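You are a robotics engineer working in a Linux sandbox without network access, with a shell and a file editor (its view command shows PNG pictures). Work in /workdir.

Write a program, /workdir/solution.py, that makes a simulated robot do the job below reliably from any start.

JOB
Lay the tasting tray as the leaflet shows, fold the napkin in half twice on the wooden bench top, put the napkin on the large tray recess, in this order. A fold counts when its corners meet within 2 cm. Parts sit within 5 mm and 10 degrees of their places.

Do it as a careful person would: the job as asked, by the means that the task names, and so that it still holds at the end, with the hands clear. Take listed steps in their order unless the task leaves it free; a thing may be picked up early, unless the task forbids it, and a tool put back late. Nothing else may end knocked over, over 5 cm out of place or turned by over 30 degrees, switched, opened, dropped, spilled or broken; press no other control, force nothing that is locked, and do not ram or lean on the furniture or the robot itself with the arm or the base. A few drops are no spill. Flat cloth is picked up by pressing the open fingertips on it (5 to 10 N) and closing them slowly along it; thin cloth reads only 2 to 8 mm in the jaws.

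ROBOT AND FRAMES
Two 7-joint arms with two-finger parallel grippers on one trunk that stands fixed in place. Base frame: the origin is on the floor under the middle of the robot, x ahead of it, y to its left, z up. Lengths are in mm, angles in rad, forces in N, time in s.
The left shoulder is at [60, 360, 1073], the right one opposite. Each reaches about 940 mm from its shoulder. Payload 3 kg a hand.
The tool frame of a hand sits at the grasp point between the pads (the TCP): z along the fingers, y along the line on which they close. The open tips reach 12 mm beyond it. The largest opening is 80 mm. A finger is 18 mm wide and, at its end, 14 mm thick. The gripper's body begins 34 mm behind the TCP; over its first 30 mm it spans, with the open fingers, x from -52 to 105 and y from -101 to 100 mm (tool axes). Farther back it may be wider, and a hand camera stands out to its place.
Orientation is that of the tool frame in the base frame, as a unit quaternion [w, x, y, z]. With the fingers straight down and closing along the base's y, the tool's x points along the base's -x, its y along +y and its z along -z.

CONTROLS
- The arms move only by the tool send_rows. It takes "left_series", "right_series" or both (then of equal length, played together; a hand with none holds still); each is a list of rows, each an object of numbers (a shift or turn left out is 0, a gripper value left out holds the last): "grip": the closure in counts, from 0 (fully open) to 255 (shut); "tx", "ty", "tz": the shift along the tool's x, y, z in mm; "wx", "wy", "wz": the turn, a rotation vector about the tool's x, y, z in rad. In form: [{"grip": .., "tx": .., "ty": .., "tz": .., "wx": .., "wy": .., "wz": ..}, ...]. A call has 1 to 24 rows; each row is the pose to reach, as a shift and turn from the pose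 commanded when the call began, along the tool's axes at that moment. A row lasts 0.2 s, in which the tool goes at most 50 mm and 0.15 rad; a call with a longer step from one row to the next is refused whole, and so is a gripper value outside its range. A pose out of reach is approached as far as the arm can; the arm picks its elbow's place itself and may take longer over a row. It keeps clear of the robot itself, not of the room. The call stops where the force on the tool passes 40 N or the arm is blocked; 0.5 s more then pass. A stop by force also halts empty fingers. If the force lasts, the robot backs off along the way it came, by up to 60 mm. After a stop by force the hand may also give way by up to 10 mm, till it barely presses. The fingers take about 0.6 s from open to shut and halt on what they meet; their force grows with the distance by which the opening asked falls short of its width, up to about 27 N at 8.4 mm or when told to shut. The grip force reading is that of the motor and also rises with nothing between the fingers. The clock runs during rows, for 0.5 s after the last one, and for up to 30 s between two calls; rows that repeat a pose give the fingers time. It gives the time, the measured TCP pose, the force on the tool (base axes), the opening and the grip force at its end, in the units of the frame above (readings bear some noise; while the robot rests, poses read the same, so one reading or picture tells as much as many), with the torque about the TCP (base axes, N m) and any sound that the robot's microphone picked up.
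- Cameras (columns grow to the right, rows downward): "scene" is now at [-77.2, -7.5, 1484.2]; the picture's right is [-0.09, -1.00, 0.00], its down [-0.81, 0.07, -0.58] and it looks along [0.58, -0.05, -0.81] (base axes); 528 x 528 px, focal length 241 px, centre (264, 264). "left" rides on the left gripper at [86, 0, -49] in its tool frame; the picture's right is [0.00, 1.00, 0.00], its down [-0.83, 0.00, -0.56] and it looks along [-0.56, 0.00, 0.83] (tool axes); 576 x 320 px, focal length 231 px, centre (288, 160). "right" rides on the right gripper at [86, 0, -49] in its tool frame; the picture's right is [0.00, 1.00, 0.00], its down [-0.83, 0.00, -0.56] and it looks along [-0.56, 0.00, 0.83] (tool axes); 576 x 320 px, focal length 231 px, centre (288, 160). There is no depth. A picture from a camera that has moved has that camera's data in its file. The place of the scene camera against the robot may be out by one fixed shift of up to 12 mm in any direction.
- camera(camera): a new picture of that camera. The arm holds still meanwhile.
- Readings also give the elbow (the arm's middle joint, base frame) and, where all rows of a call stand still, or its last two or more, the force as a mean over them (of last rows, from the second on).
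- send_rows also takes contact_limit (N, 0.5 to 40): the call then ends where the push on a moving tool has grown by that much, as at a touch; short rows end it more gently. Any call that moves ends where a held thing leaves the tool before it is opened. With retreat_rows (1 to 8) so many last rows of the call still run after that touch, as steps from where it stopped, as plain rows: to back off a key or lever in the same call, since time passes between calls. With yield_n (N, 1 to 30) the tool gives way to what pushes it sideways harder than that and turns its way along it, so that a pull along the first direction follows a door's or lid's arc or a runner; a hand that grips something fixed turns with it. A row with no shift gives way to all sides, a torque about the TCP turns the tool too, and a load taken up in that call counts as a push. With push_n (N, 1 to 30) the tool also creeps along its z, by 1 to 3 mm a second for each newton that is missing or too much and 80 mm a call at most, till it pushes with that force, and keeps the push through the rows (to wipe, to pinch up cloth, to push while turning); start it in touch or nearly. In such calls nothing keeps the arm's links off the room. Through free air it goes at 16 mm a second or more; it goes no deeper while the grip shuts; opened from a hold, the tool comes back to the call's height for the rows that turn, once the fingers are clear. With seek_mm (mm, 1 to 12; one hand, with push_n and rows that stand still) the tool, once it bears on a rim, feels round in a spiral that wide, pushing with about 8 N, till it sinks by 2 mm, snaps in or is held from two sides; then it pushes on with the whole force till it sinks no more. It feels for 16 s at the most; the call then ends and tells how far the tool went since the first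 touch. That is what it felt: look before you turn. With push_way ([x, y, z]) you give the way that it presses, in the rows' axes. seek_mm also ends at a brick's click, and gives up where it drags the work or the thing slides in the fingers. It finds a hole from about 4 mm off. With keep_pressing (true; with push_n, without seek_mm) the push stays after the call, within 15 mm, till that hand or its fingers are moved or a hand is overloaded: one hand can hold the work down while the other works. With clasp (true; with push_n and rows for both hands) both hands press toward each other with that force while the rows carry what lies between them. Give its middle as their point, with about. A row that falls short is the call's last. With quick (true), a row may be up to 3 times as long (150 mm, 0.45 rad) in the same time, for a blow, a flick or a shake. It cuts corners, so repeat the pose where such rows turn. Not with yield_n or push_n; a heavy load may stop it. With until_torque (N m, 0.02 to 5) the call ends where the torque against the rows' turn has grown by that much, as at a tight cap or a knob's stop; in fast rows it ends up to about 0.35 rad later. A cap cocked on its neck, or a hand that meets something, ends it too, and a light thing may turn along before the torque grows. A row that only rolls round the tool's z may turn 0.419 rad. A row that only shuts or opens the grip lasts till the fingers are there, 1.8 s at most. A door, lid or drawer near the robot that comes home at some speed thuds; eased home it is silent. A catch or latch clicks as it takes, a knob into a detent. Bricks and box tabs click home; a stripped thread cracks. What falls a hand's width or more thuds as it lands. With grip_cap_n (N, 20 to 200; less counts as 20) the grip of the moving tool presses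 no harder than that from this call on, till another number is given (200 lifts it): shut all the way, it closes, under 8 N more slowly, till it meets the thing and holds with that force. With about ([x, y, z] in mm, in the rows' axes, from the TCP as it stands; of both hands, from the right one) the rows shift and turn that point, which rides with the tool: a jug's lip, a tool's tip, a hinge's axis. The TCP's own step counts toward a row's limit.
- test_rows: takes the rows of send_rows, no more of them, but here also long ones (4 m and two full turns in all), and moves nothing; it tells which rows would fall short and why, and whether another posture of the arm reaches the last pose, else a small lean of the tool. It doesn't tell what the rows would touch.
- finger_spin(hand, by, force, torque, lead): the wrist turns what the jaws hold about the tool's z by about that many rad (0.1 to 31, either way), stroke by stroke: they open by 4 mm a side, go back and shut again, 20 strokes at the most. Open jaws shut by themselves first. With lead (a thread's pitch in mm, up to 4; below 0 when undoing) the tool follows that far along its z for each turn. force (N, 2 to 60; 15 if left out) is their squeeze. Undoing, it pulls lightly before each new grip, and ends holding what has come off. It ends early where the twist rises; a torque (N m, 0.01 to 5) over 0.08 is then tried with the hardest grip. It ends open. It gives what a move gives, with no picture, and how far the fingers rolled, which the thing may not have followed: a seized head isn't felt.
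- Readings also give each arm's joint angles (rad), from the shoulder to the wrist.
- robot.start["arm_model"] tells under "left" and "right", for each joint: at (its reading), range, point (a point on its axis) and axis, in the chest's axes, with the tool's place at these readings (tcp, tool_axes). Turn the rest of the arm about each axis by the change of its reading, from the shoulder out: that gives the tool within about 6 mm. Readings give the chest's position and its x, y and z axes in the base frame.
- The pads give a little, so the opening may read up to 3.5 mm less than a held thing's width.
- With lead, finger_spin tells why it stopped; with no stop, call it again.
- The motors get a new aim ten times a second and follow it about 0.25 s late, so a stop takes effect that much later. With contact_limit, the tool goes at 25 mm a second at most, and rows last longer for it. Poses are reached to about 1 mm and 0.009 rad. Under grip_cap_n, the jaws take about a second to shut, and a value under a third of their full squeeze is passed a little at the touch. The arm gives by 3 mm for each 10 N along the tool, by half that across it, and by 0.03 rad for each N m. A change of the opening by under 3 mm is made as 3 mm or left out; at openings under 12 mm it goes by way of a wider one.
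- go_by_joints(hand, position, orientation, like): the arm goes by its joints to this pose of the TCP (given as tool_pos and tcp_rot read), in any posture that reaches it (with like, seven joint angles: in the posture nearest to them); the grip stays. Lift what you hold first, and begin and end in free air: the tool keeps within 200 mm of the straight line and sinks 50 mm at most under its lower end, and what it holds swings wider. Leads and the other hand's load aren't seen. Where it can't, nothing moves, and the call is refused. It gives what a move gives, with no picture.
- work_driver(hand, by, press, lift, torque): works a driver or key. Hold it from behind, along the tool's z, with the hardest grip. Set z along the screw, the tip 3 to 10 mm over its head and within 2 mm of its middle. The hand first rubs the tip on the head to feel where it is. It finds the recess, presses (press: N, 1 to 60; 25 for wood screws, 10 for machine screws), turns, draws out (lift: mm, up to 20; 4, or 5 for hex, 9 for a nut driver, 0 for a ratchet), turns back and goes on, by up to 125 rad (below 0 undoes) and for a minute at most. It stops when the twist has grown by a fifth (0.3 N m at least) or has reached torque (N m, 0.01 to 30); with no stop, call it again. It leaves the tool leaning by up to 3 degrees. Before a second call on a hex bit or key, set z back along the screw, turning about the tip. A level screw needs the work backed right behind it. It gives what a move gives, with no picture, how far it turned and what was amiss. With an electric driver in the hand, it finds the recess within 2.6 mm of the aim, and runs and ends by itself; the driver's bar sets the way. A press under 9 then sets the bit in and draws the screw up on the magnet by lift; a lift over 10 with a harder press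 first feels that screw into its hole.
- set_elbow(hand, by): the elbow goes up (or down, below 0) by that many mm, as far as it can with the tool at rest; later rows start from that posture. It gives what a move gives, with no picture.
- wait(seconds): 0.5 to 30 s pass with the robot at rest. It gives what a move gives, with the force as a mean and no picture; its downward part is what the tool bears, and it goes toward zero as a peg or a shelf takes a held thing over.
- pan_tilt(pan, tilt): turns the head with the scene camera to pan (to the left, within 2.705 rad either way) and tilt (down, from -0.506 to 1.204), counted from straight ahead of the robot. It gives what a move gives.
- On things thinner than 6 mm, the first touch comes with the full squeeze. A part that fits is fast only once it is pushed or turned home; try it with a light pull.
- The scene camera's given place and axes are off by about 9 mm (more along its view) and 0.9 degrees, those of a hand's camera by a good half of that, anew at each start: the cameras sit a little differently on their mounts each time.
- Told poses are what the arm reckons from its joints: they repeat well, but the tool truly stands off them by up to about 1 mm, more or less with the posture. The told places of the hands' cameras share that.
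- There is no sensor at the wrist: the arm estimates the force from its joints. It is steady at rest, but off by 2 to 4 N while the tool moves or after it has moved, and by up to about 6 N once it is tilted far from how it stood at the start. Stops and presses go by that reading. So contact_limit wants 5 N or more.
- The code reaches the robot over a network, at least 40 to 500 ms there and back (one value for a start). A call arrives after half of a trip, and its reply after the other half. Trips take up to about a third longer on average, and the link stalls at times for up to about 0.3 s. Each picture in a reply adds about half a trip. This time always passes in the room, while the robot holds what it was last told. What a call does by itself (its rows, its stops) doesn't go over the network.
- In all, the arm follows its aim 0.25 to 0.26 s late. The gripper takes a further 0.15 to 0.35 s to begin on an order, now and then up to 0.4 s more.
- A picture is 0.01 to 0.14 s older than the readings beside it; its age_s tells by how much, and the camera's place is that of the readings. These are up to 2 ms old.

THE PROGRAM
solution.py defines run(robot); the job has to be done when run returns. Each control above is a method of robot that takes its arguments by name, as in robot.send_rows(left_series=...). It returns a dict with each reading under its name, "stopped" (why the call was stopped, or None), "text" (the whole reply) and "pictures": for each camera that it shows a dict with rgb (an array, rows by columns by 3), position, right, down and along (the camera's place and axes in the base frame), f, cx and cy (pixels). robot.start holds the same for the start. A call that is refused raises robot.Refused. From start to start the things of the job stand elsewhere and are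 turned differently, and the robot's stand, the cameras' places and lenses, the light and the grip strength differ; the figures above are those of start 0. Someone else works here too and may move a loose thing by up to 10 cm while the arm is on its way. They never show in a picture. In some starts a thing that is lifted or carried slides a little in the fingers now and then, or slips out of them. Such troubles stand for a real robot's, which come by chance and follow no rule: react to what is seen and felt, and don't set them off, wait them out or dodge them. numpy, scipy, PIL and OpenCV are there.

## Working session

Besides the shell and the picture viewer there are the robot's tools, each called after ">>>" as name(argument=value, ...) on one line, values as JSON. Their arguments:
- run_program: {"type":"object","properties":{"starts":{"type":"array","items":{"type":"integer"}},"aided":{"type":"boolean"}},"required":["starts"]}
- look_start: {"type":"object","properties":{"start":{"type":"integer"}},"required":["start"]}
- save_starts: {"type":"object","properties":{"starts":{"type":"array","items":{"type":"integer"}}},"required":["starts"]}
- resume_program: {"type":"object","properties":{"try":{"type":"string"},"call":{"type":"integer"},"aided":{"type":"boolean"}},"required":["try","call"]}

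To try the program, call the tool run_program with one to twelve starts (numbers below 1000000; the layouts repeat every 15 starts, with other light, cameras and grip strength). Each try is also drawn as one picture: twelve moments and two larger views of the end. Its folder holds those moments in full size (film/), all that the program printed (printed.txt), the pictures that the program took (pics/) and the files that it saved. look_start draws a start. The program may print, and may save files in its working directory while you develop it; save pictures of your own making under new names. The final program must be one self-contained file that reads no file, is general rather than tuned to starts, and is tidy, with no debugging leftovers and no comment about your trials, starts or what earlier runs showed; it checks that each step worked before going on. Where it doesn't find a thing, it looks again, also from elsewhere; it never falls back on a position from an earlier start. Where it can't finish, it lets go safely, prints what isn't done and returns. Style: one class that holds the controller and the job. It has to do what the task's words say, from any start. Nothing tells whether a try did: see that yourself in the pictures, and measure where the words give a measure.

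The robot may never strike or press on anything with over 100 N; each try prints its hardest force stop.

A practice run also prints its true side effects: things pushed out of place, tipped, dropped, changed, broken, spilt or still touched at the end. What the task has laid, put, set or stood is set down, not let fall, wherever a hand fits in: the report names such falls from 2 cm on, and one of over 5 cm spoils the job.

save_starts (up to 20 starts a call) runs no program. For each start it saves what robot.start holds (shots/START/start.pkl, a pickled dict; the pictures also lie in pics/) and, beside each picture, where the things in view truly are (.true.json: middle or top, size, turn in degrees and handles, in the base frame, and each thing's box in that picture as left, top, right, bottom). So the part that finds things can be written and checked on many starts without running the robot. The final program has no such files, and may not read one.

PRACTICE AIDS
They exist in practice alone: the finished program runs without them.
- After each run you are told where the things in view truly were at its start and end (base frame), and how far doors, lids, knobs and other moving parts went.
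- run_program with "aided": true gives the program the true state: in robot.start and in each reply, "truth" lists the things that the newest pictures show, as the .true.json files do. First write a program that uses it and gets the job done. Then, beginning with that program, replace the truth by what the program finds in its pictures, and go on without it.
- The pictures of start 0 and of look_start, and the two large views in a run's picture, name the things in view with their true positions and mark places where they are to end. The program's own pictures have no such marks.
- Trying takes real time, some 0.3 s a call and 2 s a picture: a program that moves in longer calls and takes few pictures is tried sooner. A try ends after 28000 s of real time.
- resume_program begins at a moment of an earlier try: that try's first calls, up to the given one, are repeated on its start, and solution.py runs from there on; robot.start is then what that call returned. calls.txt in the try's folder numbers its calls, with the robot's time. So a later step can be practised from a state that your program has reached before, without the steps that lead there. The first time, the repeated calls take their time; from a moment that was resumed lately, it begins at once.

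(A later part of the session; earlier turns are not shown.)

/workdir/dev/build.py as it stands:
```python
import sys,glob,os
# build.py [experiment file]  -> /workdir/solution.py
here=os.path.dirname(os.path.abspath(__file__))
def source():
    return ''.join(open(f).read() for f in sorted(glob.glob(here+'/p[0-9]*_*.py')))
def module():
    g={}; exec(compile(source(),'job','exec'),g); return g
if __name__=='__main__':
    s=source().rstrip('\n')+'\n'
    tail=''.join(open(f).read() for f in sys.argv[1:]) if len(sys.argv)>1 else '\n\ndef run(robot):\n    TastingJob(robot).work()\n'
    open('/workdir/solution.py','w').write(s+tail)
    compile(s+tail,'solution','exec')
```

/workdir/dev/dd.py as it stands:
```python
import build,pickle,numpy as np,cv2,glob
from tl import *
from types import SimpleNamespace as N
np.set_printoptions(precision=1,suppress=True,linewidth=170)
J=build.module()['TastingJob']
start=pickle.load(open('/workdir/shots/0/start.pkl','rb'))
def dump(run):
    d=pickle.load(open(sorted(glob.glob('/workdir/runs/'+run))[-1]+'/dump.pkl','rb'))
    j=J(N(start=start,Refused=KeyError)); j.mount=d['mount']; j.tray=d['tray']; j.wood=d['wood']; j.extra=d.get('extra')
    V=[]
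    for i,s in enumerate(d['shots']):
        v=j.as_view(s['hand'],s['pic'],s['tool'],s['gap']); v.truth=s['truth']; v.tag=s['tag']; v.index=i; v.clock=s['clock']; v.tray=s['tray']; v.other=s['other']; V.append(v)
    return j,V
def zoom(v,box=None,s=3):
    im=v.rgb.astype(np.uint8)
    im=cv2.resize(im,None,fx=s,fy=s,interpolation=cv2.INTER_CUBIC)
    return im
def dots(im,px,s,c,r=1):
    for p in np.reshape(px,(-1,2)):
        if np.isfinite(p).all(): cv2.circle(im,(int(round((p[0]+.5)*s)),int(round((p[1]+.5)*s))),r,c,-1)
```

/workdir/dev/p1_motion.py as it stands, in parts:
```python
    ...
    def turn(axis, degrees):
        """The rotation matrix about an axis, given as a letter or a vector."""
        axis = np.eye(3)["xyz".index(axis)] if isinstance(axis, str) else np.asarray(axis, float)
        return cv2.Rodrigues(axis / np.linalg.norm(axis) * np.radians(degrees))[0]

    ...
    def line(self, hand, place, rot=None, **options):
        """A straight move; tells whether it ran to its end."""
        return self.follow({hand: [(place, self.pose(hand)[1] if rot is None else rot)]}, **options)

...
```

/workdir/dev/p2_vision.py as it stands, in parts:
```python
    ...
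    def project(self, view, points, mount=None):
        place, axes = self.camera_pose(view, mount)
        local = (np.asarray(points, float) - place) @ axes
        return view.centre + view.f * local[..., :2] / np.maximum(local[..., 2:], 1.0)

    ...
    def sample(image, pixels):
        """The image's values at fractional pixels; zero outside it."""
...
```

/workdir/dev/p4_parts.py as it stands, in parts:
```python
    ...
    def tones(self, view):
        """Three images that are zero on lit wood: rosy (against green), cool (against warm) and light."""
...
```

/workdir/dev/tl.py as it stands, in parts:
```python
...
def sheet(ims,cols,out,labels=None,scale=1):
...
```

>>> run_program(starts=[0,1,4,5,7,8], aided=true)

```text
start 0: the program ran to its end; ended at 441 s after 281 calls; force stops 0; side effects: none; picture: runs/055_start0/film.png
truly, at the start (base frame, mm): tasting tray middle [801.0, -197.0, 747.0], turned -90.0 degrees; flavour card middle [612.0, 190.0, 773.0], turned -82.0 degrees; iced petit four middle [612.0, -121.0, 763.0], turned -117.0 degrees; iced petit four middle [702.0, 166.0, 758.0], turned -60.0 degrees; iced petit four middle [611.0, -215.0, 763.0], turned 45.0 degrees; iced petit four middle [672.0, 90.0, 761.0], turned -90.0 degrees; cake fork middle [572.0, -366.0, 746.0], turned 0.0 degrees; cake fork middle [639.0, -364.0, 746.0], turned 15.0 degrees; napkin middle [824.0, 244.0, 758.0], its own corners [[816.0, 341.0, 741.0], [766.0, 268.0, 741.0], [832.0, 112.0, 741.0], [938.0, 290.0, 741.0]], 35% lying open; wooden bench top top [874.0, 370.0, 740.0], turned -90.0 degrees; large tray recess top [802.0, -95.0, 749.0], turned -90.0 degrees; clothes peg middle [642.0, 395.0, 748.0], turned -10.0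 degrees; sample plate middle [635.0, -83.0, 743.0], turned -90.0 degrees
truly, at the end (base frame, mm): tasting tray middle [801.0, -197.0, 747.0], turned -90.0 degrees; flavour card middle [689.0, 136.0, 743.0], turned -82.0 degrees; iced petit four middle [612.0, -121.0, 763.0], turned -117.0 degrees; iced petit four middle [813.0, -306.0, 767.0], turned 0.0 degrees; iced petit four middle [611.0, -215.0, 763.0], turned 45.0 degrees; iced petit four middle [743.0, -306.0, 766.0], turned -90.0 degrees; cake fork middle [572.0, -366.0, 746.0], turned 0.0 degrees; cake fork middle [639.0, -364.0, 746.0], turned 15.0 degrees; napkin middle [824.0, 244.0, 758.0], its own corners [[816.0, 341.0, 741.0], [766.0, 268.0, 741.0], [832.0, 112.0, 741.0], [938.0, 290.0, 741.0]], 35% lying open; wooden bench top top [874.0, 370.0, 740.0], turned -90.0 degrees; large tray recess top [802.0, -95.0, 749.0], turned -90.0 degrees; sample plate middle [635.0, -83.0, 743.0], turned -90.0 degrees; clothes peg middle [642.0, 395.0, 748.0], turned -10.0 degrees; leaflet middle [1075.0, 7.0, 873.0], turned -91.0 degrees

start 1: the program ran to its end; ended at 570 s after 305 calls; force stops 0; side effects: none; picture: runs/055_start1/film.png
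truly, at the start (base frame, mm): tasting tray middle [841.0, -161.0, 747.0], turned -91.0 degrees; flavour card middle [689.0, 194.0, 773.0], turned -77.0 degrees; iced petit four middle [628.0, -146.0, 763.0], turned 91.0 degrees; iced petit four middle [603.0, 19.0, 761.0], turned -89.0 degrees; iced petit four middle [671.0, -231.0, 763.0], turned 85.0 degrees; iced petit four middle [628.0, -49.0, 763.0], turned 78.0 degrees; cake fork middle [594.0, -339.0, 746.0], turned 163.0 degrees; cake fork middle [692.0, -365.0, 746.0], turned 1.0 degrees; napkin middle [769.0, 231.0, 757.0], its own corners [[746.0, 321.0, 742.0], [732.0, 242.0, 749.0], [831.0, 117.0, 741.0], [781.0, 278.0, 761.0]], 25% lying open; wooden bench top top [874.0, 370.0, 740.0], turned -90.0 degrees; large tray recess top [843.0, -59.0, 749.0], turned -91.0 degrees; clothes peg middle [642.0, 395.0, 748.0], turned -10.0 degrees; sample plate middle [654.0, -90.0, 743.0], turned -91.0 degrees
truly, at the end (base frame, mm): tasting tray middle [841.0, -161.0, 747.0], turned -91.0 degrees; flavour card middle [711.0, 128.0, 743.0], turned -91.0 degrees; iced petit four middle [628.0, -146.0, 763.0], turned 91.0 degrees; iced petit four middle [852.0, -270.0, 767.0], turned 179.0 degrees; iced petit four middle [671.0, -231.0, 763.0], turned 85.0 degrees; iced petit four middle [782.0, -269.0, 766.0], turned 89.0 degrees; cake fork middle [594.0, -339.0, 746.0], turned 163.0 degrees; cake fork middle [692.0, -365.0, 746.0], turned 1.0 degrees; napkin middle [769.0, 230.0, 757.0], its own corners [[746.0, 321.0, 742.0], [732.0, 243.0, 749.0], [828.0, 116.0, 741.0], [780.0, 275.0, 761.0]], 25% lying open; large tray recess top [843.0, -59.0, 749.0], turned -91.0 degrees; sample plate middle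 [654.0, -90.0, 743.0], turned -91.0 degrees; clothes peg middle [642.0, 395.0, 748.0], turned -10.0 degrees; leaflet middle [1085.0, -53.0, 873.0], turned -90.0 degrees

start 4: the program ran to its end; ended at 396 s after 204 calls; force stops 0; side effects: none; picture: runs/055_start4/film.png
truly, at the start (base frame, mm): tasting tray middle [800.0, -234.0, 747.0], turned -87.0 degrees; flavour card middle [593.0, 83.0, 773.0], turned -107.0 degrees; iced petit four middle [627.0, -184.0, 763.0], turned -86.0 degrees; iced petit four middle [728.0, 38.0, 758.0], turned -138.0 degrees; iced petit four middle [600.0, -265.0, 763.0], turned -76.0 degrees; iced petit four middle [575.0, -31.0, 761.0], turned -74.0 degrees; cake fork middle [597.0, -411.0, 746.0], turned 11.0 degrees; cake fork middle [645.0, -391.0, 746.0], turned 6.0 degrees; napkin middle [822.0, 156.0, 758.0], its own corners [[801.0, 248.0, 741.0], [767.0, 168.0, 741.0], [824.0, -15.0, 741.0], [858.0, 207.0, 743.0]], 31% lying open; wooden bench top top [874.0, 320.0, 740.0], turned -90.0 degrees; large tray recess top [794.0, -133.0, 749.0], turned -87.0 degrees; sample plate middle [627.0, -145.0, 743.0], turned -90.0 degrees; clothes peg middle [642.0, 345.0, 748.0], turned -10.0 degrees
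truly, at the end (base frame, mm): tasting tray middle [799.0, -235.0, 747.0], turned -87.0 degrees; flavour card middle [884.0, -331.0, 782.0], turned -87.0 degrees; iced petit four middle [627.0, -184.0, 763.0], turned -86.0 degrees; iced petit four middle [818.0, -343.0, 767.0], turned 4.0 degrees; iced petit four middle [600.0, -265.0, 763.0], turned -76.0 degrees; iced petit four middle [748.0, -347.0, 766.0], turned -177.0 degrees; cake fork middle [597.0, -411.0, 746.0], turned 11.0 degrees; cake fork middle [645.0, -391.0, 746.0], turned 6.0 degrees; napkin middle [822.0, 156.0, 758.0], its own corners [[801.0, 248.0, 741.0], [767.0, 168.0, 741.0], [824.0, -15.0, 741.0], [858.0, 207.0, 743.0]], 31% lying open; wooden bench top top [874.0, 320.0, 740.0], turned -90.0 degrees; large tray recess top [794.0, -133.0, 749.0], turned -87.0 degrees; sample plate middle [627.0, -145.0, 743.0], turned -90.0 degrees; leaflet middle [1058.0, -50.0, 873.0], turned -89.0 degrees; clothes peg middle [642.0, 345.0, 748.0], turned -10.0 degrees

start 5: the program ran to its end; ended at 252 s after 157 calls; force stops 0; side effects: none; picture: runs/055_start5/film.png
truly, at the start (base frame, mm): tasting tray middle [815.0, -287.0, 747.0], turned -87.0 degrees; flavour card middle [618.0, 69.0, 773.0], turned -102.0 degrees; iced petit four middle [654.0, -252.0, 763.0], turned 78.0 degrees; iced petit four middle [626.0, -328.0, 764.0], turned -173.0 degrees; iced petit four middle [673.0, 92.0, 757.0], turned 168.0 degrees; iced petit four middle [585.0, -136.0, 762.0], turned -9.0 degrees; cake fork middle [563.0, -325.0, 746.0], turned 177.0 degrees; cake fork middle [659.0, -440.0, 746.0], turned 4.0 degrees; napkin middle [812.0, 108.0, 758.0], its own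 corners [[796.0, 202.0, 742.0], [768.0, 112.0, 741.0], [843.0, -27.0, 741.0], [853.0, 147.0, 745.0]], 27% lying open; wooden bench top top [874.0, 270.0, 740.0], turned -90.0 degrees; large tray recess top [811.0, -185.0, 749.0], turned -87.0 degrees; clothes peg middle [642.0, 295.0, 748.0], turned -10.0 degrees
truly, at the end (base frame, mm): tasting tray middle [815.0, -287.0, 747.0], turned -87.0 degrees; flavour card middle [898.0, -384.0, 782.0], turned -87.0 degrees; iced petit four middle [654.0, -252.0, 763.0], turned 78.0 degrees; iced petit four middle [626.0, -328.0, 764.0], turned -173.0 degrees; iced petit four middle [759.0, -332.0, 766.0], turned 2.0 degrees; iced petit four middle [762.0, -400.0, 766.0], turned -178.0 degrees; cake fork middle [563.0, -325.0, 746.0], turned 177.0 degrees; cake fork middle [659.0, -440.0, 746.0], turned 4.0 degrees; napkin middle [812.0, 108.0, 758.0], its own corners [[796.0, 202.0, 742.0], [768.0, 112.0, 741.0], [843.0, -27.0, 741.0], [853.0, 147.0, 745.0]], 27% lying open; wooden bench top top [874.0, 270.0, 740.0], turned -90.0 degrees; large tray recess top [810.0, -186.0, 749.0], turned -87.0 degrees; sample plate middle [627.0, -195.0, 743.0], turned -90.0 degrees; leaflet middle [1057.0, -94.0, 873.0], turned -88.0 degrees; clothes peg middle [642.0, 295.0, 748.0], turned -10.0 degrees

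start 7: the program ran to its end; ended at 575 s after 352 calls; force stops 0; side effects: none; picture: runs/055_start7/film.png
truly, at the start (base frame, mm): tasting tray middle [794.0, -167.0, 747.0], turned -90.0 degrees; flavour card middle [689.0, 221.0, 773.0], turned -78.0 degrees; iced petit four middle [616.0, -33.0, 763.0], turned -145.0 degrees; iced petit four middle [582.0, 67.0, 762.0], turned -64.0 degrees; iced petit four middle [627.0, -160.0, 763.0], turned -86.0 degrees; iced petit four middle [726.0, 131.0, 757.0], turned -85.0 degrees; cake fork middle [601.0, -288.0, 746.0], turned 2.0 degrees; cake fork middle [645.0, -303.0, 746.0], turned -1.0 degrees; napkin middle [820.0, 261.0, 756.0], its own corners [[786.0, 373.0, 741.0], [776.0, 286.0, 741.0], [840.0, 144.0, 741.0], [935.0, 329.0, 741.0]], 37% lying open; wooden bench top top [874.0, 420.0, 740.0], turned -90.0 degrees; large tray recess top [794.0, -65.0, 749.0], turned -90.0 degrees; sample plate middle [626.0, -45.0, 743.0], turned -89.0 degrees; clothes peg middle [642.0, 445.0, 748.0], turned -10.0 degrees
truly, at the end (base frame, mm): tasting tray middle [794.0, -167.0, 747.0], turned -90.0 degrees; flavour card middle [873.0, -267.0, 782.0], turned -90.0 degrees; iced petit four middle [806.0, -209.0, 766.0], turned 180.0 degrees; iced petit four middle [807.0, -276.0, 767.0], turned -180.0 degrees; iced petit four middle [627.0, -160.0, 763.0], turned -86.0 degrees; iced petit four middle [736.0, -275.0, 766.0], turned 180.0 degrees; cake fork middle [601.0, -288.0, 746.0], turned 2.0 degrees; cake fork middle [645.0, -303.0, 746.0], turned -1.0 degrees; napkin middle [747.0, 215.0, 750.0], its own corners [[791.0, 372.0, 741.0], [774.0, 269.0, 741.0], [610.0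, 130.0, 741.0], [882.0, 106.0, 741.0]], 51% lying open; wooden bench top top [874.0, 420.0, 740.0], turned -90.0 degrees; large tray recess top [794.0, -65.0, 749.0], turned -90.0 degrees; leaflet middle [1024.0, -72.0, 873.0], turned -91.0 degrees; sample plate middle [626.0, -45.0, 743.0], turned -89.0 degrees; clothes peg middle [642.0, 445.0, 748.0], turned -10.0 degrees

start 8: the program ran to its end; ended at 568 s after 308 calls; force stops 0; side effects: none; picture: runs/055_start8/film.png
truly, at the start (base frame, mm): tasting tray middle [808.0, -216.0, 747.0], turned -89.0 degrees; flavour card middle [621.0, 129.0, 773.0], turned -114.0 degrees; iced petit four middle [597.0, 26.0, 763.0], turned -76.0 degrees; iced petit four middle [692.0, 211.0, 758.0], turned -57.0 degrees; iced petit four middle [608.0, -232.0, 763.0], turned 130.0 degrees; iced petit four middle [617.0, -125.0, 763.0], turned -164.0 degrees; cake fork middle [601.0, -367.0, 746.0], turned 8.0 degrees; cake fork middle [655.0, -343.0, 746.0], turned -1.0 degrees; napkin middle [818.0, 253.0, 755.0], its own corners [[824.0, 341.0, 742.0], [795.0, 259.0, 741.0], [839.0, 111.0, 742.0], [912.0, 281.0, 741.0]], 26% lying open; wooden bench top top [874.0, 370.0, 740.0], turned -90.0 degrees; large tray recess top [806.0, -114.0, 749.0], turned -89.0 degrees; clothes peg middle [642.0, 395.0, 748.0], turned -10.0 degrees; sample plate middle [624.0, -100.0, 743.0], turned -87.0 degrees
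truly, at the end (base frame, mm): tasting tray middle [808.0, -216.0, 747.0], turned -89.0 degrees; flavour card middle [704.0, 58.0, 743.0], turned -112.0 degrees; iced petit four middle [821.0, -259.0, 766.0], turned -179.0 degrees; iced petit four middle [822.0, -325.0, 767.0], turned -179.0 degrees; iced petit four middle [608.0, -232.0, 763.0], turned 130.0 degrees; iced petit four middle [617.0, -125.0, 763.0], turned -164.0 degrees; cake fork middle [601.0, -367.0, 746.0], turned 8.0 degrees; cake fork middle [655.0, -343.0, 746.0], turned -1.0 degrees; napkin middle [818.0, 253.0, 755.0], its own corners [[824.0, 341.0, 742.0], [795.0, 259.0, 741.0], [839.0, 111.0, 742.0], [912.0, 281.0, 741.0]], 26% lying open; wooden bench top top [874.0, 370.0, 740.0], turned -90.0 degrees; large tray recess top [806.0, -114.0, 749.0], turned -89.0 degrees; sample plate middle [624.0, -100.0, 743.0], turned -87.0 degrees; clothes peg middle [642.0, 395.0, 748.0], turned -10.0 degrees; leaflet middle [1071.0, -86.0, 873.0], turned -87.0 degrees
```

```bash
cd /workdir/runs; for s in 0 1 4 5 7 8; do echo == $s; sed -n '/DROP/,$p' 055_start$s/log.txt | grep -v "route\|File\|~~\|before release" | cut -c1-150 | head -24; done
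```

```text
== 0
234 DROP 0 [645.8 130.1 824.1]
236 TROUBLE dropped on purpose
236 NOTE dropped on purpose
252 inspect card [695.9 137.1 743.6] 0.91 FALLEN err [3.8 0.5 1.4] yaw 8/8 slope -11/-4
273   holding False 0.0 [([688.0, 136.0, 743.0], 94, -82.0)]
276 pick card left False cost 0.0 [-33.5   0.   13.5] pitch 0 lean 0 gap 29.9 0.0
289 inspect card [695.2 138.  738.5] 0.62 FALLEN err [ 3.   1.5 -4.2] yaw 8/8 slope -4/-4
293 pick card left False cost 0.0 [-33.5   0.   13.5] pitch 0 lean 0 gap 79.9 0.1
307 inspect card [695.  138.2 739. ] 0.62 FALLEN err [ 2.8  1.5 -3.7] yaw 9/8 slope -5/-4
310 pick card left False cost 0.0 [-33.5   0.   13.5] pitch 0 lean 0 gap 79.9 0.2
324 inspect card [695.  137.9 739.7] 0.62 FALLEN err [ 2.8  1.3 -3. ] yaw 9/8 slope -5/-4
327 pick card left False cost 0.0 [-33.5   0.   13.5] pitch 0 lean 0 gap 79.9 0.0
341 inspect card [695.  138.3 738.6] 0.60 FALLEN err [ 2.9  1.7 -4. ] yaw 9/8 slope -5/-4
345 pick card left False cost 0.0 [-33.5   0.   13.5] pitch 0 lean 0 gap 79.9 0.0
358 inspect card [695.6 138.3 738.2] 0.57 FALLEN err [ 3.4  1.6 -4.3] yaw 9/8 slope -6/-4
362 pick card left False cost 0.0 [-33.5   0.   13.5] pitch 0 lean 0 gap 79.9 0.1
375 inspect card [696.7 135.9 734.1] 0.62 FALLEN err [ 4.6 -0.5 -8.4] yaw 6/8 slope -7/-4
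387   STOP row 18 (left hand): F changed by as muc z [(760.6, [0.4, 0.0, 3.5])]
388 pick card left False cost 0.0 [-33.5   0.   13.5] pitch 0 lean 0 gap 30.3 0.0
401 inspect card [695.8 136.3 734.6] 0.54 FALLEN err [ 2.7 -0.2 -8.1] yaw 7/8 slope -4/-4
414   STOP row 17 (left hand): F changed by as muc z [(759.4, [0.3, -0.6, 3.2])]
415 pick card left False cost 0.0 [-33.5   0.   13.5] pitch 0 lean 0 gap 29.6 0.1
428 inspect card [696.2 138.  738.4] 0.58 FALLEN err [ 3.1  1.4 -4.1] yaw 9/8 slope -6/-4
440   STOP row 18 (left hand): F changed by as muc z [(759.9, [1.1, -0.7, 2.7])]
== 1
215 DROP 1 [672.4 134.5 824.3]
218 TROUBLE dropped on purpose
218 NOTE dropped on purpose
239 inspect card [724.6 131.7 743.7] 0.94 FALLEN err [ 2.4 -0.2  0.5] yaw -2/-2 slope -10/-2
268   holding False 0.0 [([718.0, 132.0, 744.0], 92, -92.0)]
271 pick card left False cost 0.0 [-33.5   0.   13.5] pitch 0 lean 0 gap 30.0 0.1
286 inspect card [724.3 129.9 735.2] 0.71 FALLEN err [ 2.1 -1.8 -8.3] yaw -4/-2 slope -7/-2
302   STOP row 18 (left hand): F changed by as muc z [(760.5, [-0.1, -1.2, 2.6])]
303 pick card left False cost 0.0 [-33.5   0.   13.5] pitch 0 lean 0 gap 30.5 0.1
318 inspect card [724.4 132.8 739.3] 0.66 FALLEN err [ 2.3  0.8 -3.8] yaw 0/-2 slope -11/-3
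338   holding False 0.0 [([713.0, 131.0, 743.0], 94, -91.0)]
342 pick card left False cost 0.0 [-33.5   0.   13.5] pitch 0 lean 0 gap 30.0 0.2
358 inspect card [723.8 132.5 738.7] 0.67 FALLEN err [ 2.7  1.4 -3.4] yaw 0/-1 slope -11/-3
377   holding False 0.0 [([713.0, 131.0, 743.0], 93, -91.0)]
380 pick card left False cost 0.0 [-33.5   0.   13.5] pitch 0 lean 0 gap 30.0 0.0
396 inspect card [722.2 131.8 738.6] 0.65 FALLEN err [ 3.1  0.8 -3.5] yaw 0/-1 slope -12/-3
414   holding False 0.0 [([711.0, 130.0, 743.0], 94, -90.0)]
418 pick card left False cost 0.0 [-33.5   0.   13.5] pitch 0 lean 0 gap 30.0 0.1
434 inspect card [722.2 131.  739. ] 0.64 FALLEN err [ 2.1  1.  -3.2] yaw 0/-1 slope -11/-3
454   holding False 0.0 [([711.0, 130.0, 743.0], 94, -91.0)]
457 pick card left False cost 0.0 [-33.5   0.   13.5] pitch 0 lean 0 gap 30.0 0.1
473 inspect card [720.1 130.9 739. ] 0.65 FALLEN err [ 3.   0.9 -3.1] yaw 0/-1 slope -12/-3
492   holding False 0.0 [([705.0, 129.0, 743.0], 94, -91.0)]
496 pick card left False cost 0.0 [-33.5   0.   13.5] pitch 0 lean 0 gap 30.0 0.0
== 4
207 DROP 0 [628.8  38.1 824.6]
210 TROUBLE dropped on purpose
210 NOTE dropped on purpose
231 inspect card [676.9  22.5 749.5] 0.89 FALLEN err [ 3.  -0.2 -0.1] yaw -18/-18 slope -5/2
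256   holding True 11.1 [([670.0, 24.0, 747.0], 93, -107.0)]
256 pick card left True cost 0.0 [-33.5  -0.2  13.1] pitch 0 lean 0 gap 11.1 17.6
265   holding True 11.1 [([569.0, 138.0, 760.0], 89, 90.0)]
267   holding True 11.1 [([556.0, 164.0, 759.0], 88, 90.0)]
267   carried card 11.1 FALLEN err [-1.5  2.1  1.5] yaw 180/180 slope 0/2
267   holding True 11.1 [([556.0, 163.0, 759.0], 88, 90.0)]
276   STOP row 14 (left hand): F changed by as muc z [(759.3, [-1.4, 1.4, 2.1])]
280 STAND
304   holding True 1.4 [([616.0, 164.0, 781.0], 0, 90.0)]
317   STOP row 11 (left hand): F changed by as muc z [(802.0, [-2.7, 1.8, 1.7])]
329 inspect card [614.  166.  779.2] 0.96 err [-0.8  1.   1.8] yaw 0 tilt 0/2
352 pick card right True cost 0.0 [0.  0.2 9.7] pitch 0 lean 17 gap 1.5 26.1
363   carried card 1.5 err [-0.6  1.4  2.4] yaw -0 tilt 17/17
376   STOP row 16 (right hand): F changed by as mu z [(799.7, [-0.8, -1.0, 1.1])]
396 seated card True [ 0.4 -1.7  1. ] 0.85 err [-0.1 -0.4  1. ] yaw 0 tilt 0/2
396 DONE
== 5
184 DROP 1 [681.2 -42.2 830.6]
187 TROUBLE dropped on purpose
187 NOTE dropped on purpose
201 inspect card [687.2 -41.1 779.3] 0.99 err [0.3 0.9 1.9] yaw -0 tilt 0/1
217 pick card right True cost 0.0 [ 0.   0.5 10.4] pitch 0 lean 17 gap 1.5 24.0
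224   carried card 1.5 err [ 1.  -0.6  2. ] yaw -0 tilt 16/17
234   STOP row 15 (right hand): F changed by as mu z [(801.1, [-2.2, -2.9, 1.6])]
251 seated card True [ 0.5 -0.   1.6] 0.98 err [ 1.6 -0.2  2.3] yaw -0 tilt 0/3
251 DONE
== 7
300 DROP 1 [730.4  89.8 828.5]
302 TROUBLE dropped on purpose
302 NOTE dropped on purpose
323 inspect card [791.3 101.7 748.3] 0.95 FALLEN err [ 2.1 -0.1  0.4] yaw 12/10 slope -1/6
344   holding False 0.0 [([785.0, 101.0, 748.0], 84, -80.0)]
346 pick card left False cost 0.0 [-33.5   0.   13.5] pitch 0 lean 0 gap 30.1 0.0
360 inspect card [790.  102.1 745.4] 0.51 FALLEN err [ 0.9  0.5 -3.2] yaw 9/10 slope 8/6
365 pick card left False cost 0.0 [-33.5   0.   13.5] pitch 0 lean 0 gap 79.6 0.1
390 inspect card [790.7 101.9 746.8] 0.76 FALLEN err [ 1.6  0.1 -1. ] yaw 11/10 slope -2/6
406   holding False 0.0 [([782.0, 101.0, 747.0], 86, -78.0)]
408 pick card left False cost 0.0 [-33.5   0.   13.5] pitch 0 lean 0 gap 30.1 0.1
428 inspect card [786.7 103.5 744. ] 0.50 FALLEN err [ 1.6  1.7 -4.5] yaw 12/12 slope 6/5
451   holding True 11.2 [([782.0, 101.0, 744.0], 90, -78.0)]
451 pick card left True cost 0.0 [-33.5  -0.4  16.1] pitch 0 lean 0 gap 11.2 18.9
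461   holding True 11.2 [([615.0, 203.0, 764.0], 96, 102.0)]
462   holding True 11.2 [([558.0, 265.0, 763.0], 96, 91.0)]
462   carried card 11.2 FALLEN err [-2.2 -0.6 -1.8] yaw -180/181 slope -0/-6
462   holding True 11.2 [([557.0, 264.0, 762.0], 96, 91.0)]
472 STAND
494   holding True 1.6 [([618.0, 262.0, 780.0], 1, 90.0)]
505   STOP row 9 (left hand): F changed by as much z [(802.8, [-1.1, -1.5, 1.2])]
515 inspect card [617.4 261.6 777.2] 0.88 err [-0.4 -0.4 -0.2] yaw -0 tilt 0/3
539 pick card right True cost 2.0 [ 0.   0.1 10. ] pitch -16 lean 17 gap 1.6 20.8
548   carried card 1.6 err [ 0.6 -0.8  0.2] yaw -0 tilt 17/17
== 8
280 DROP 0 [664.3  73.2 824. ]
283 TROUBLE dropped on purpose
283 NOTE dropped on purpose
302 inspect card [708.7  55.3 743.6] 0.90 FALLEN err [ 2.9 -2.1  1.4] yaw -22/-22 slope -11/-4
327   holding False 0.0 [([702.0, 59.0, 743.0], 94, -112.0)]
330 pick card left False cost 0.0 [-33.5   0.   13.5] pitch 0 lean 0 gap 30.0 0.0
345 inspect card [708.4  55.1 734.3] 0.67 FALLEN err [ 2.5 -2.3 -8.5] yaw -23/-22 slope -3/-4
359   STOP row 18 (left hand): F changed by as muc z [(758.9, [-1.1, 0.5, 2.4])]
360 pick card left False cost 0.0 [-33.5   0.   13.5] pitch 0 lean 0 gap 31.9 0.0
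375 inspect card [708.4  55.1 734.5] 0.70 FALLEN err [ 2.5 -1.3 -8.3] yaw -23/-22 slope -3/-4
389   STOP row 19 (left hand): F changed by as muc z [(758.8, [0.5, 0.2, 1.5])]
391 pick card left False cost 0.0 [-33.5   0.   13.5] pitch 0 lean 0 gap 31.9 0.0
405 inspect card [708.9  54.7 734.5] 0.71 FALLEN err [ 3.1 -1.6 -8.3] yaw -23/-22 slope -4/-4
420   STOP row 18 (left hand): F changed by as muc z [(758.9, [1.5, 0.5, 0.6])]
421 pick card left False cost 0.0 [-33.5   0.   13.5] pitch 0 lean 0 gap 31.9 0.1
436 inspect card [709.   54.8 734.5] 0.69 FALLEN err [ 3.1 -1.6 -8.2] yaw -23/-22 slope -4/-4
450   STOP row 18 (left hand): F changed by as muc z [(759.1, [0.1, -1.4, 1.6])]
451 pick card left False cost 0.0 [-33.5   0.   13.5] pitch 0 lean 0 gap 31.9 0.0
465 inspect card [709.1  54.8 734.6] 0.69 FALLEN err [ 2.3 -1.6 -8.1] yaw -23/-22 slope -4/-4
477   STOP row 18 (left hand): F changed by as muc z [(759.1, [-0.7, 0.2, 2.1])]
478 pick card left False cost 0.0 [-33.5   0.   13.5] pitch 0 lean 0 gap 31.9 0.0
493 inspect card [709.3  54.7 734.2] 0.70 FALLEN err [ 2.5 -1.7 -8.5] yaw -23/-22 slope -3/-4
506   STOP row 18 (left hand): F changed by as muc z [(758.9, [0.6, 0.0, 1.9])]
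508 pick card left False cost 0.0 [-33.5   0.   13.5] pitch 0 lean 0 gap 30.2 0.0
```

```bash
cd /workdir/dev; cat > t_c4.py <<'E'
from dd import *
ims=[];lab=[]
for name,t0,t1 in (('055_start0',240,276),('055_start8',290,346),('055_start7',310,325)):
    j,V=dump(name)
    for v in V:
        t=[t for t in v.truth if 'card' in t['name']]
        if t and t0<v.clock<t1 and t[0]['tilt']>60 and any(k in v.tag for k in('inspect','pick','hold')):
            t=t[0]; R=j.turn('z',t['yaw']+90)@j.turn('y',t['tilt']-90); c=np.array(t['centre'],float)
            im=zoom(v,s=3)
            for u,w in ((-33.5,4.3),(-25.1,4.3),(33.5,0.6)):
                dots(im,j.project(v,c+np.array([(u,y,w) for y in(-44,44)])@R.T),3,(255,0,0),2)
            p=(j.project(v,c)*3).astype(int); im=cv2.getRectSubPix(im,(450,450),(float(p[0]),float(p[1])))
            ims.append(im); lab.append('%s t%.0f %s'%(name[9:],v.clock,v.tag[:12]))
sheet(ims[:12],4,'/tmp/a.png',lab,0.8)
E
python3 t_c4.py
```

```text
(no output)
```

View /tmp/a.png

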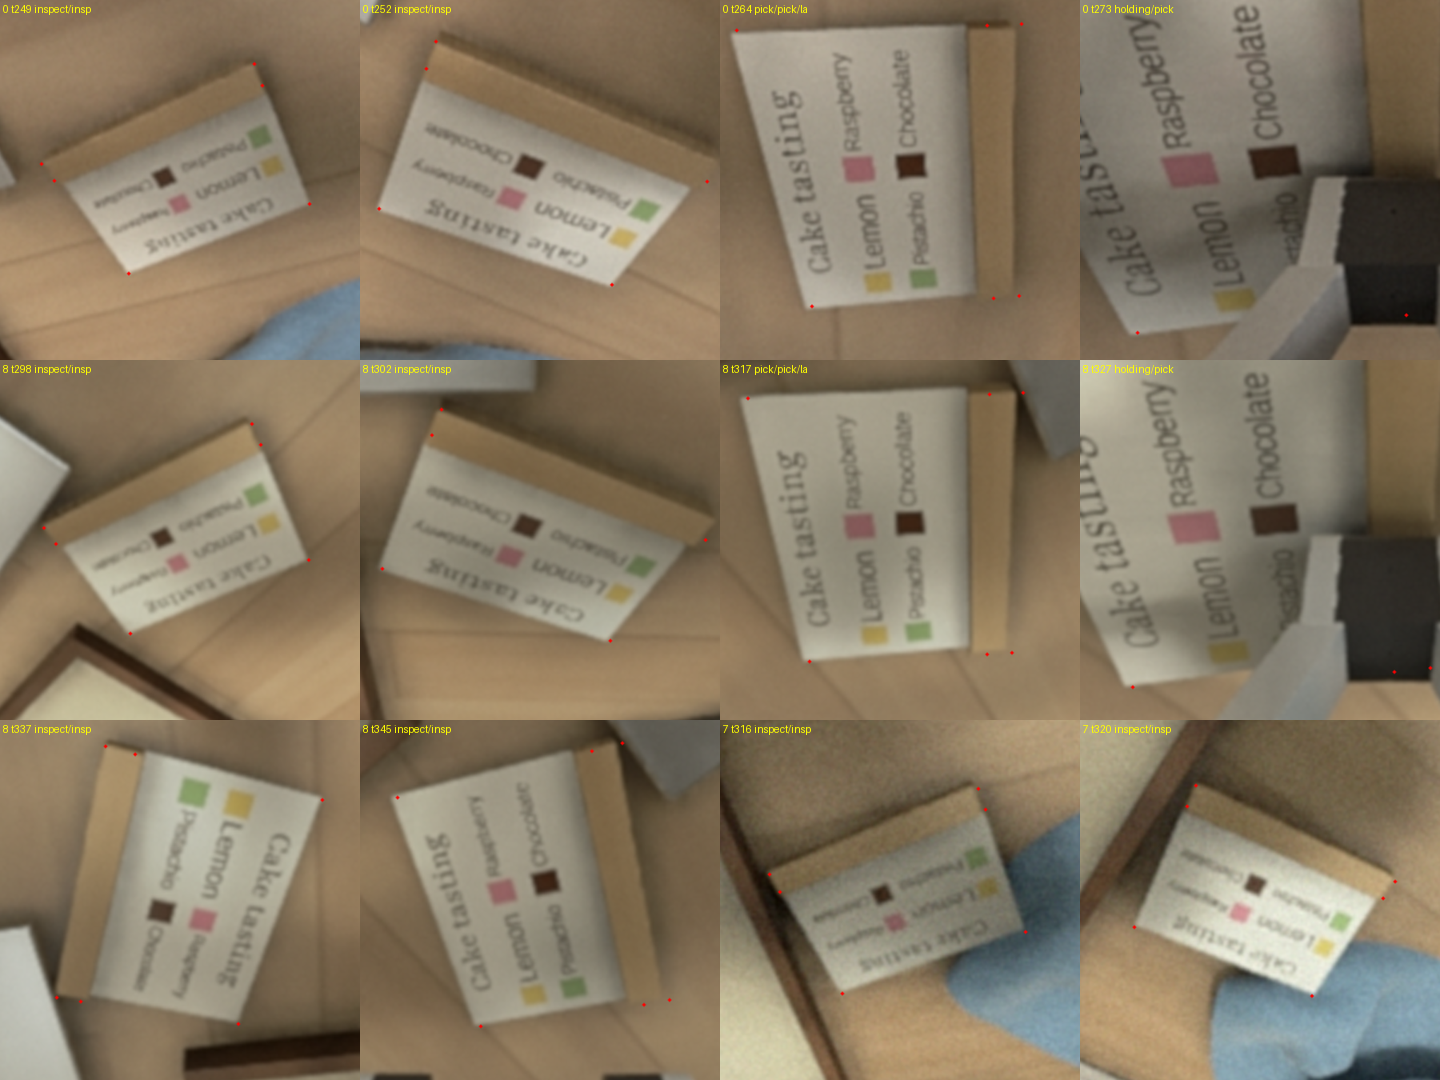

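```bash
cd /workdir/dev; cat > t_c5.py <<'E'
from dd import *
left,up=np.meshgrid(np.arange(56,-56.1,-0.5),np.arange(75,-8.1,-0.5))
acc={'st':[], 'fa':[]}
for name in ['055_start%d'%k for k in (0,1,4,5,7,8)]+['054_start16','054_start20','054_start22']:
    j,V=dump(name); n=0
    for v in V:
        t=[t for t in v.truth if 'card' in t['name']]
        if t and 'inspect' in v.tag:
            t=t[0]; c=np.array(t['centre'],float)
            if np.linalg.norm(j.project(v,c)-[288,160])>40 or 5<t['tilt']<80: continue
            R=j.turn('z',t['yaw']+90)@j.turn('y',t['tilt'])
            P=c+np.stack([0*left-0.6,left,up-33.5],-1)@R.T
            k='st' if t['tilt']<5 else 'fa'
            if k=='fa':
                n+=1
                if n>6: continue
            acc[k].append(np.concatenate([j.sample(v.rgb,j.project(v,P)),j.sample(j.tones(v),j.project(v,P))],-1))
ims=[]
for k,a in acc.items():
    m=np.mean(a,0); print(k,len(a)); im=cv2.resize(np.clip(m[...,:3]*1.2,0,255).astype(np.uint8),None,fx=3,fy=3)
    for u in range(0,71,10): cv2.line(im,(0,int((75-u)*6)),(20,int((75-u)*6)),(255,0,0))
    for y in range(-50,51,10): cv2.line(im,(int((56-y)*6),0),(int((56-y)*6),20),(255,0,0))
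    ims.append(im)
    np.set_printoptions(precision=2)
    for y,u in ((37,41),(-5,41),(37,26),(-5,26),(0,16),(0,64),(0,6),(50,30),(0,72)): print(y,u,m[int((75-u)*2),int((56-y)*2),3:])
sheet(ims,2,'/tmp/a.png',list(acc),1)
E
python3 t_c5.py
```

```text
st 24
37 41 [-0.15 -0.24 -0.24]
-5 41 [ 0.31  0.1  -0.46]
37 26 [-0.22  0.   -0.36]
-5 26 [ 0.09 -0.17 -1.07]
0 16 [-0.01  0.18 -0.2 ]
0 64 [-0.01  0.18 -0.06]
0 6 [-0.02 -0.04 -0.47]
50 30 [-0.01 -0.01 -0.26]
0 72 [-0.03  0.12 -0.09]
fa 26
37 41 [-0.16 -0.16  0.07]
-5 41 [ 0.3   0.13 -0.23]
37 26 [-0.26  0.07 -0.01]
-5 26 [ 0.08 -0.08 -0.81]
0 16 [-0.04  0.19 -0.02]
0 64 [-0.04  0.2   0.18]
0 6 [-0.02 -0.05 -0.21]
50 30 [-0.    0.04 -0.34]
0 72 [-0.01  0.03 -0.36]
```

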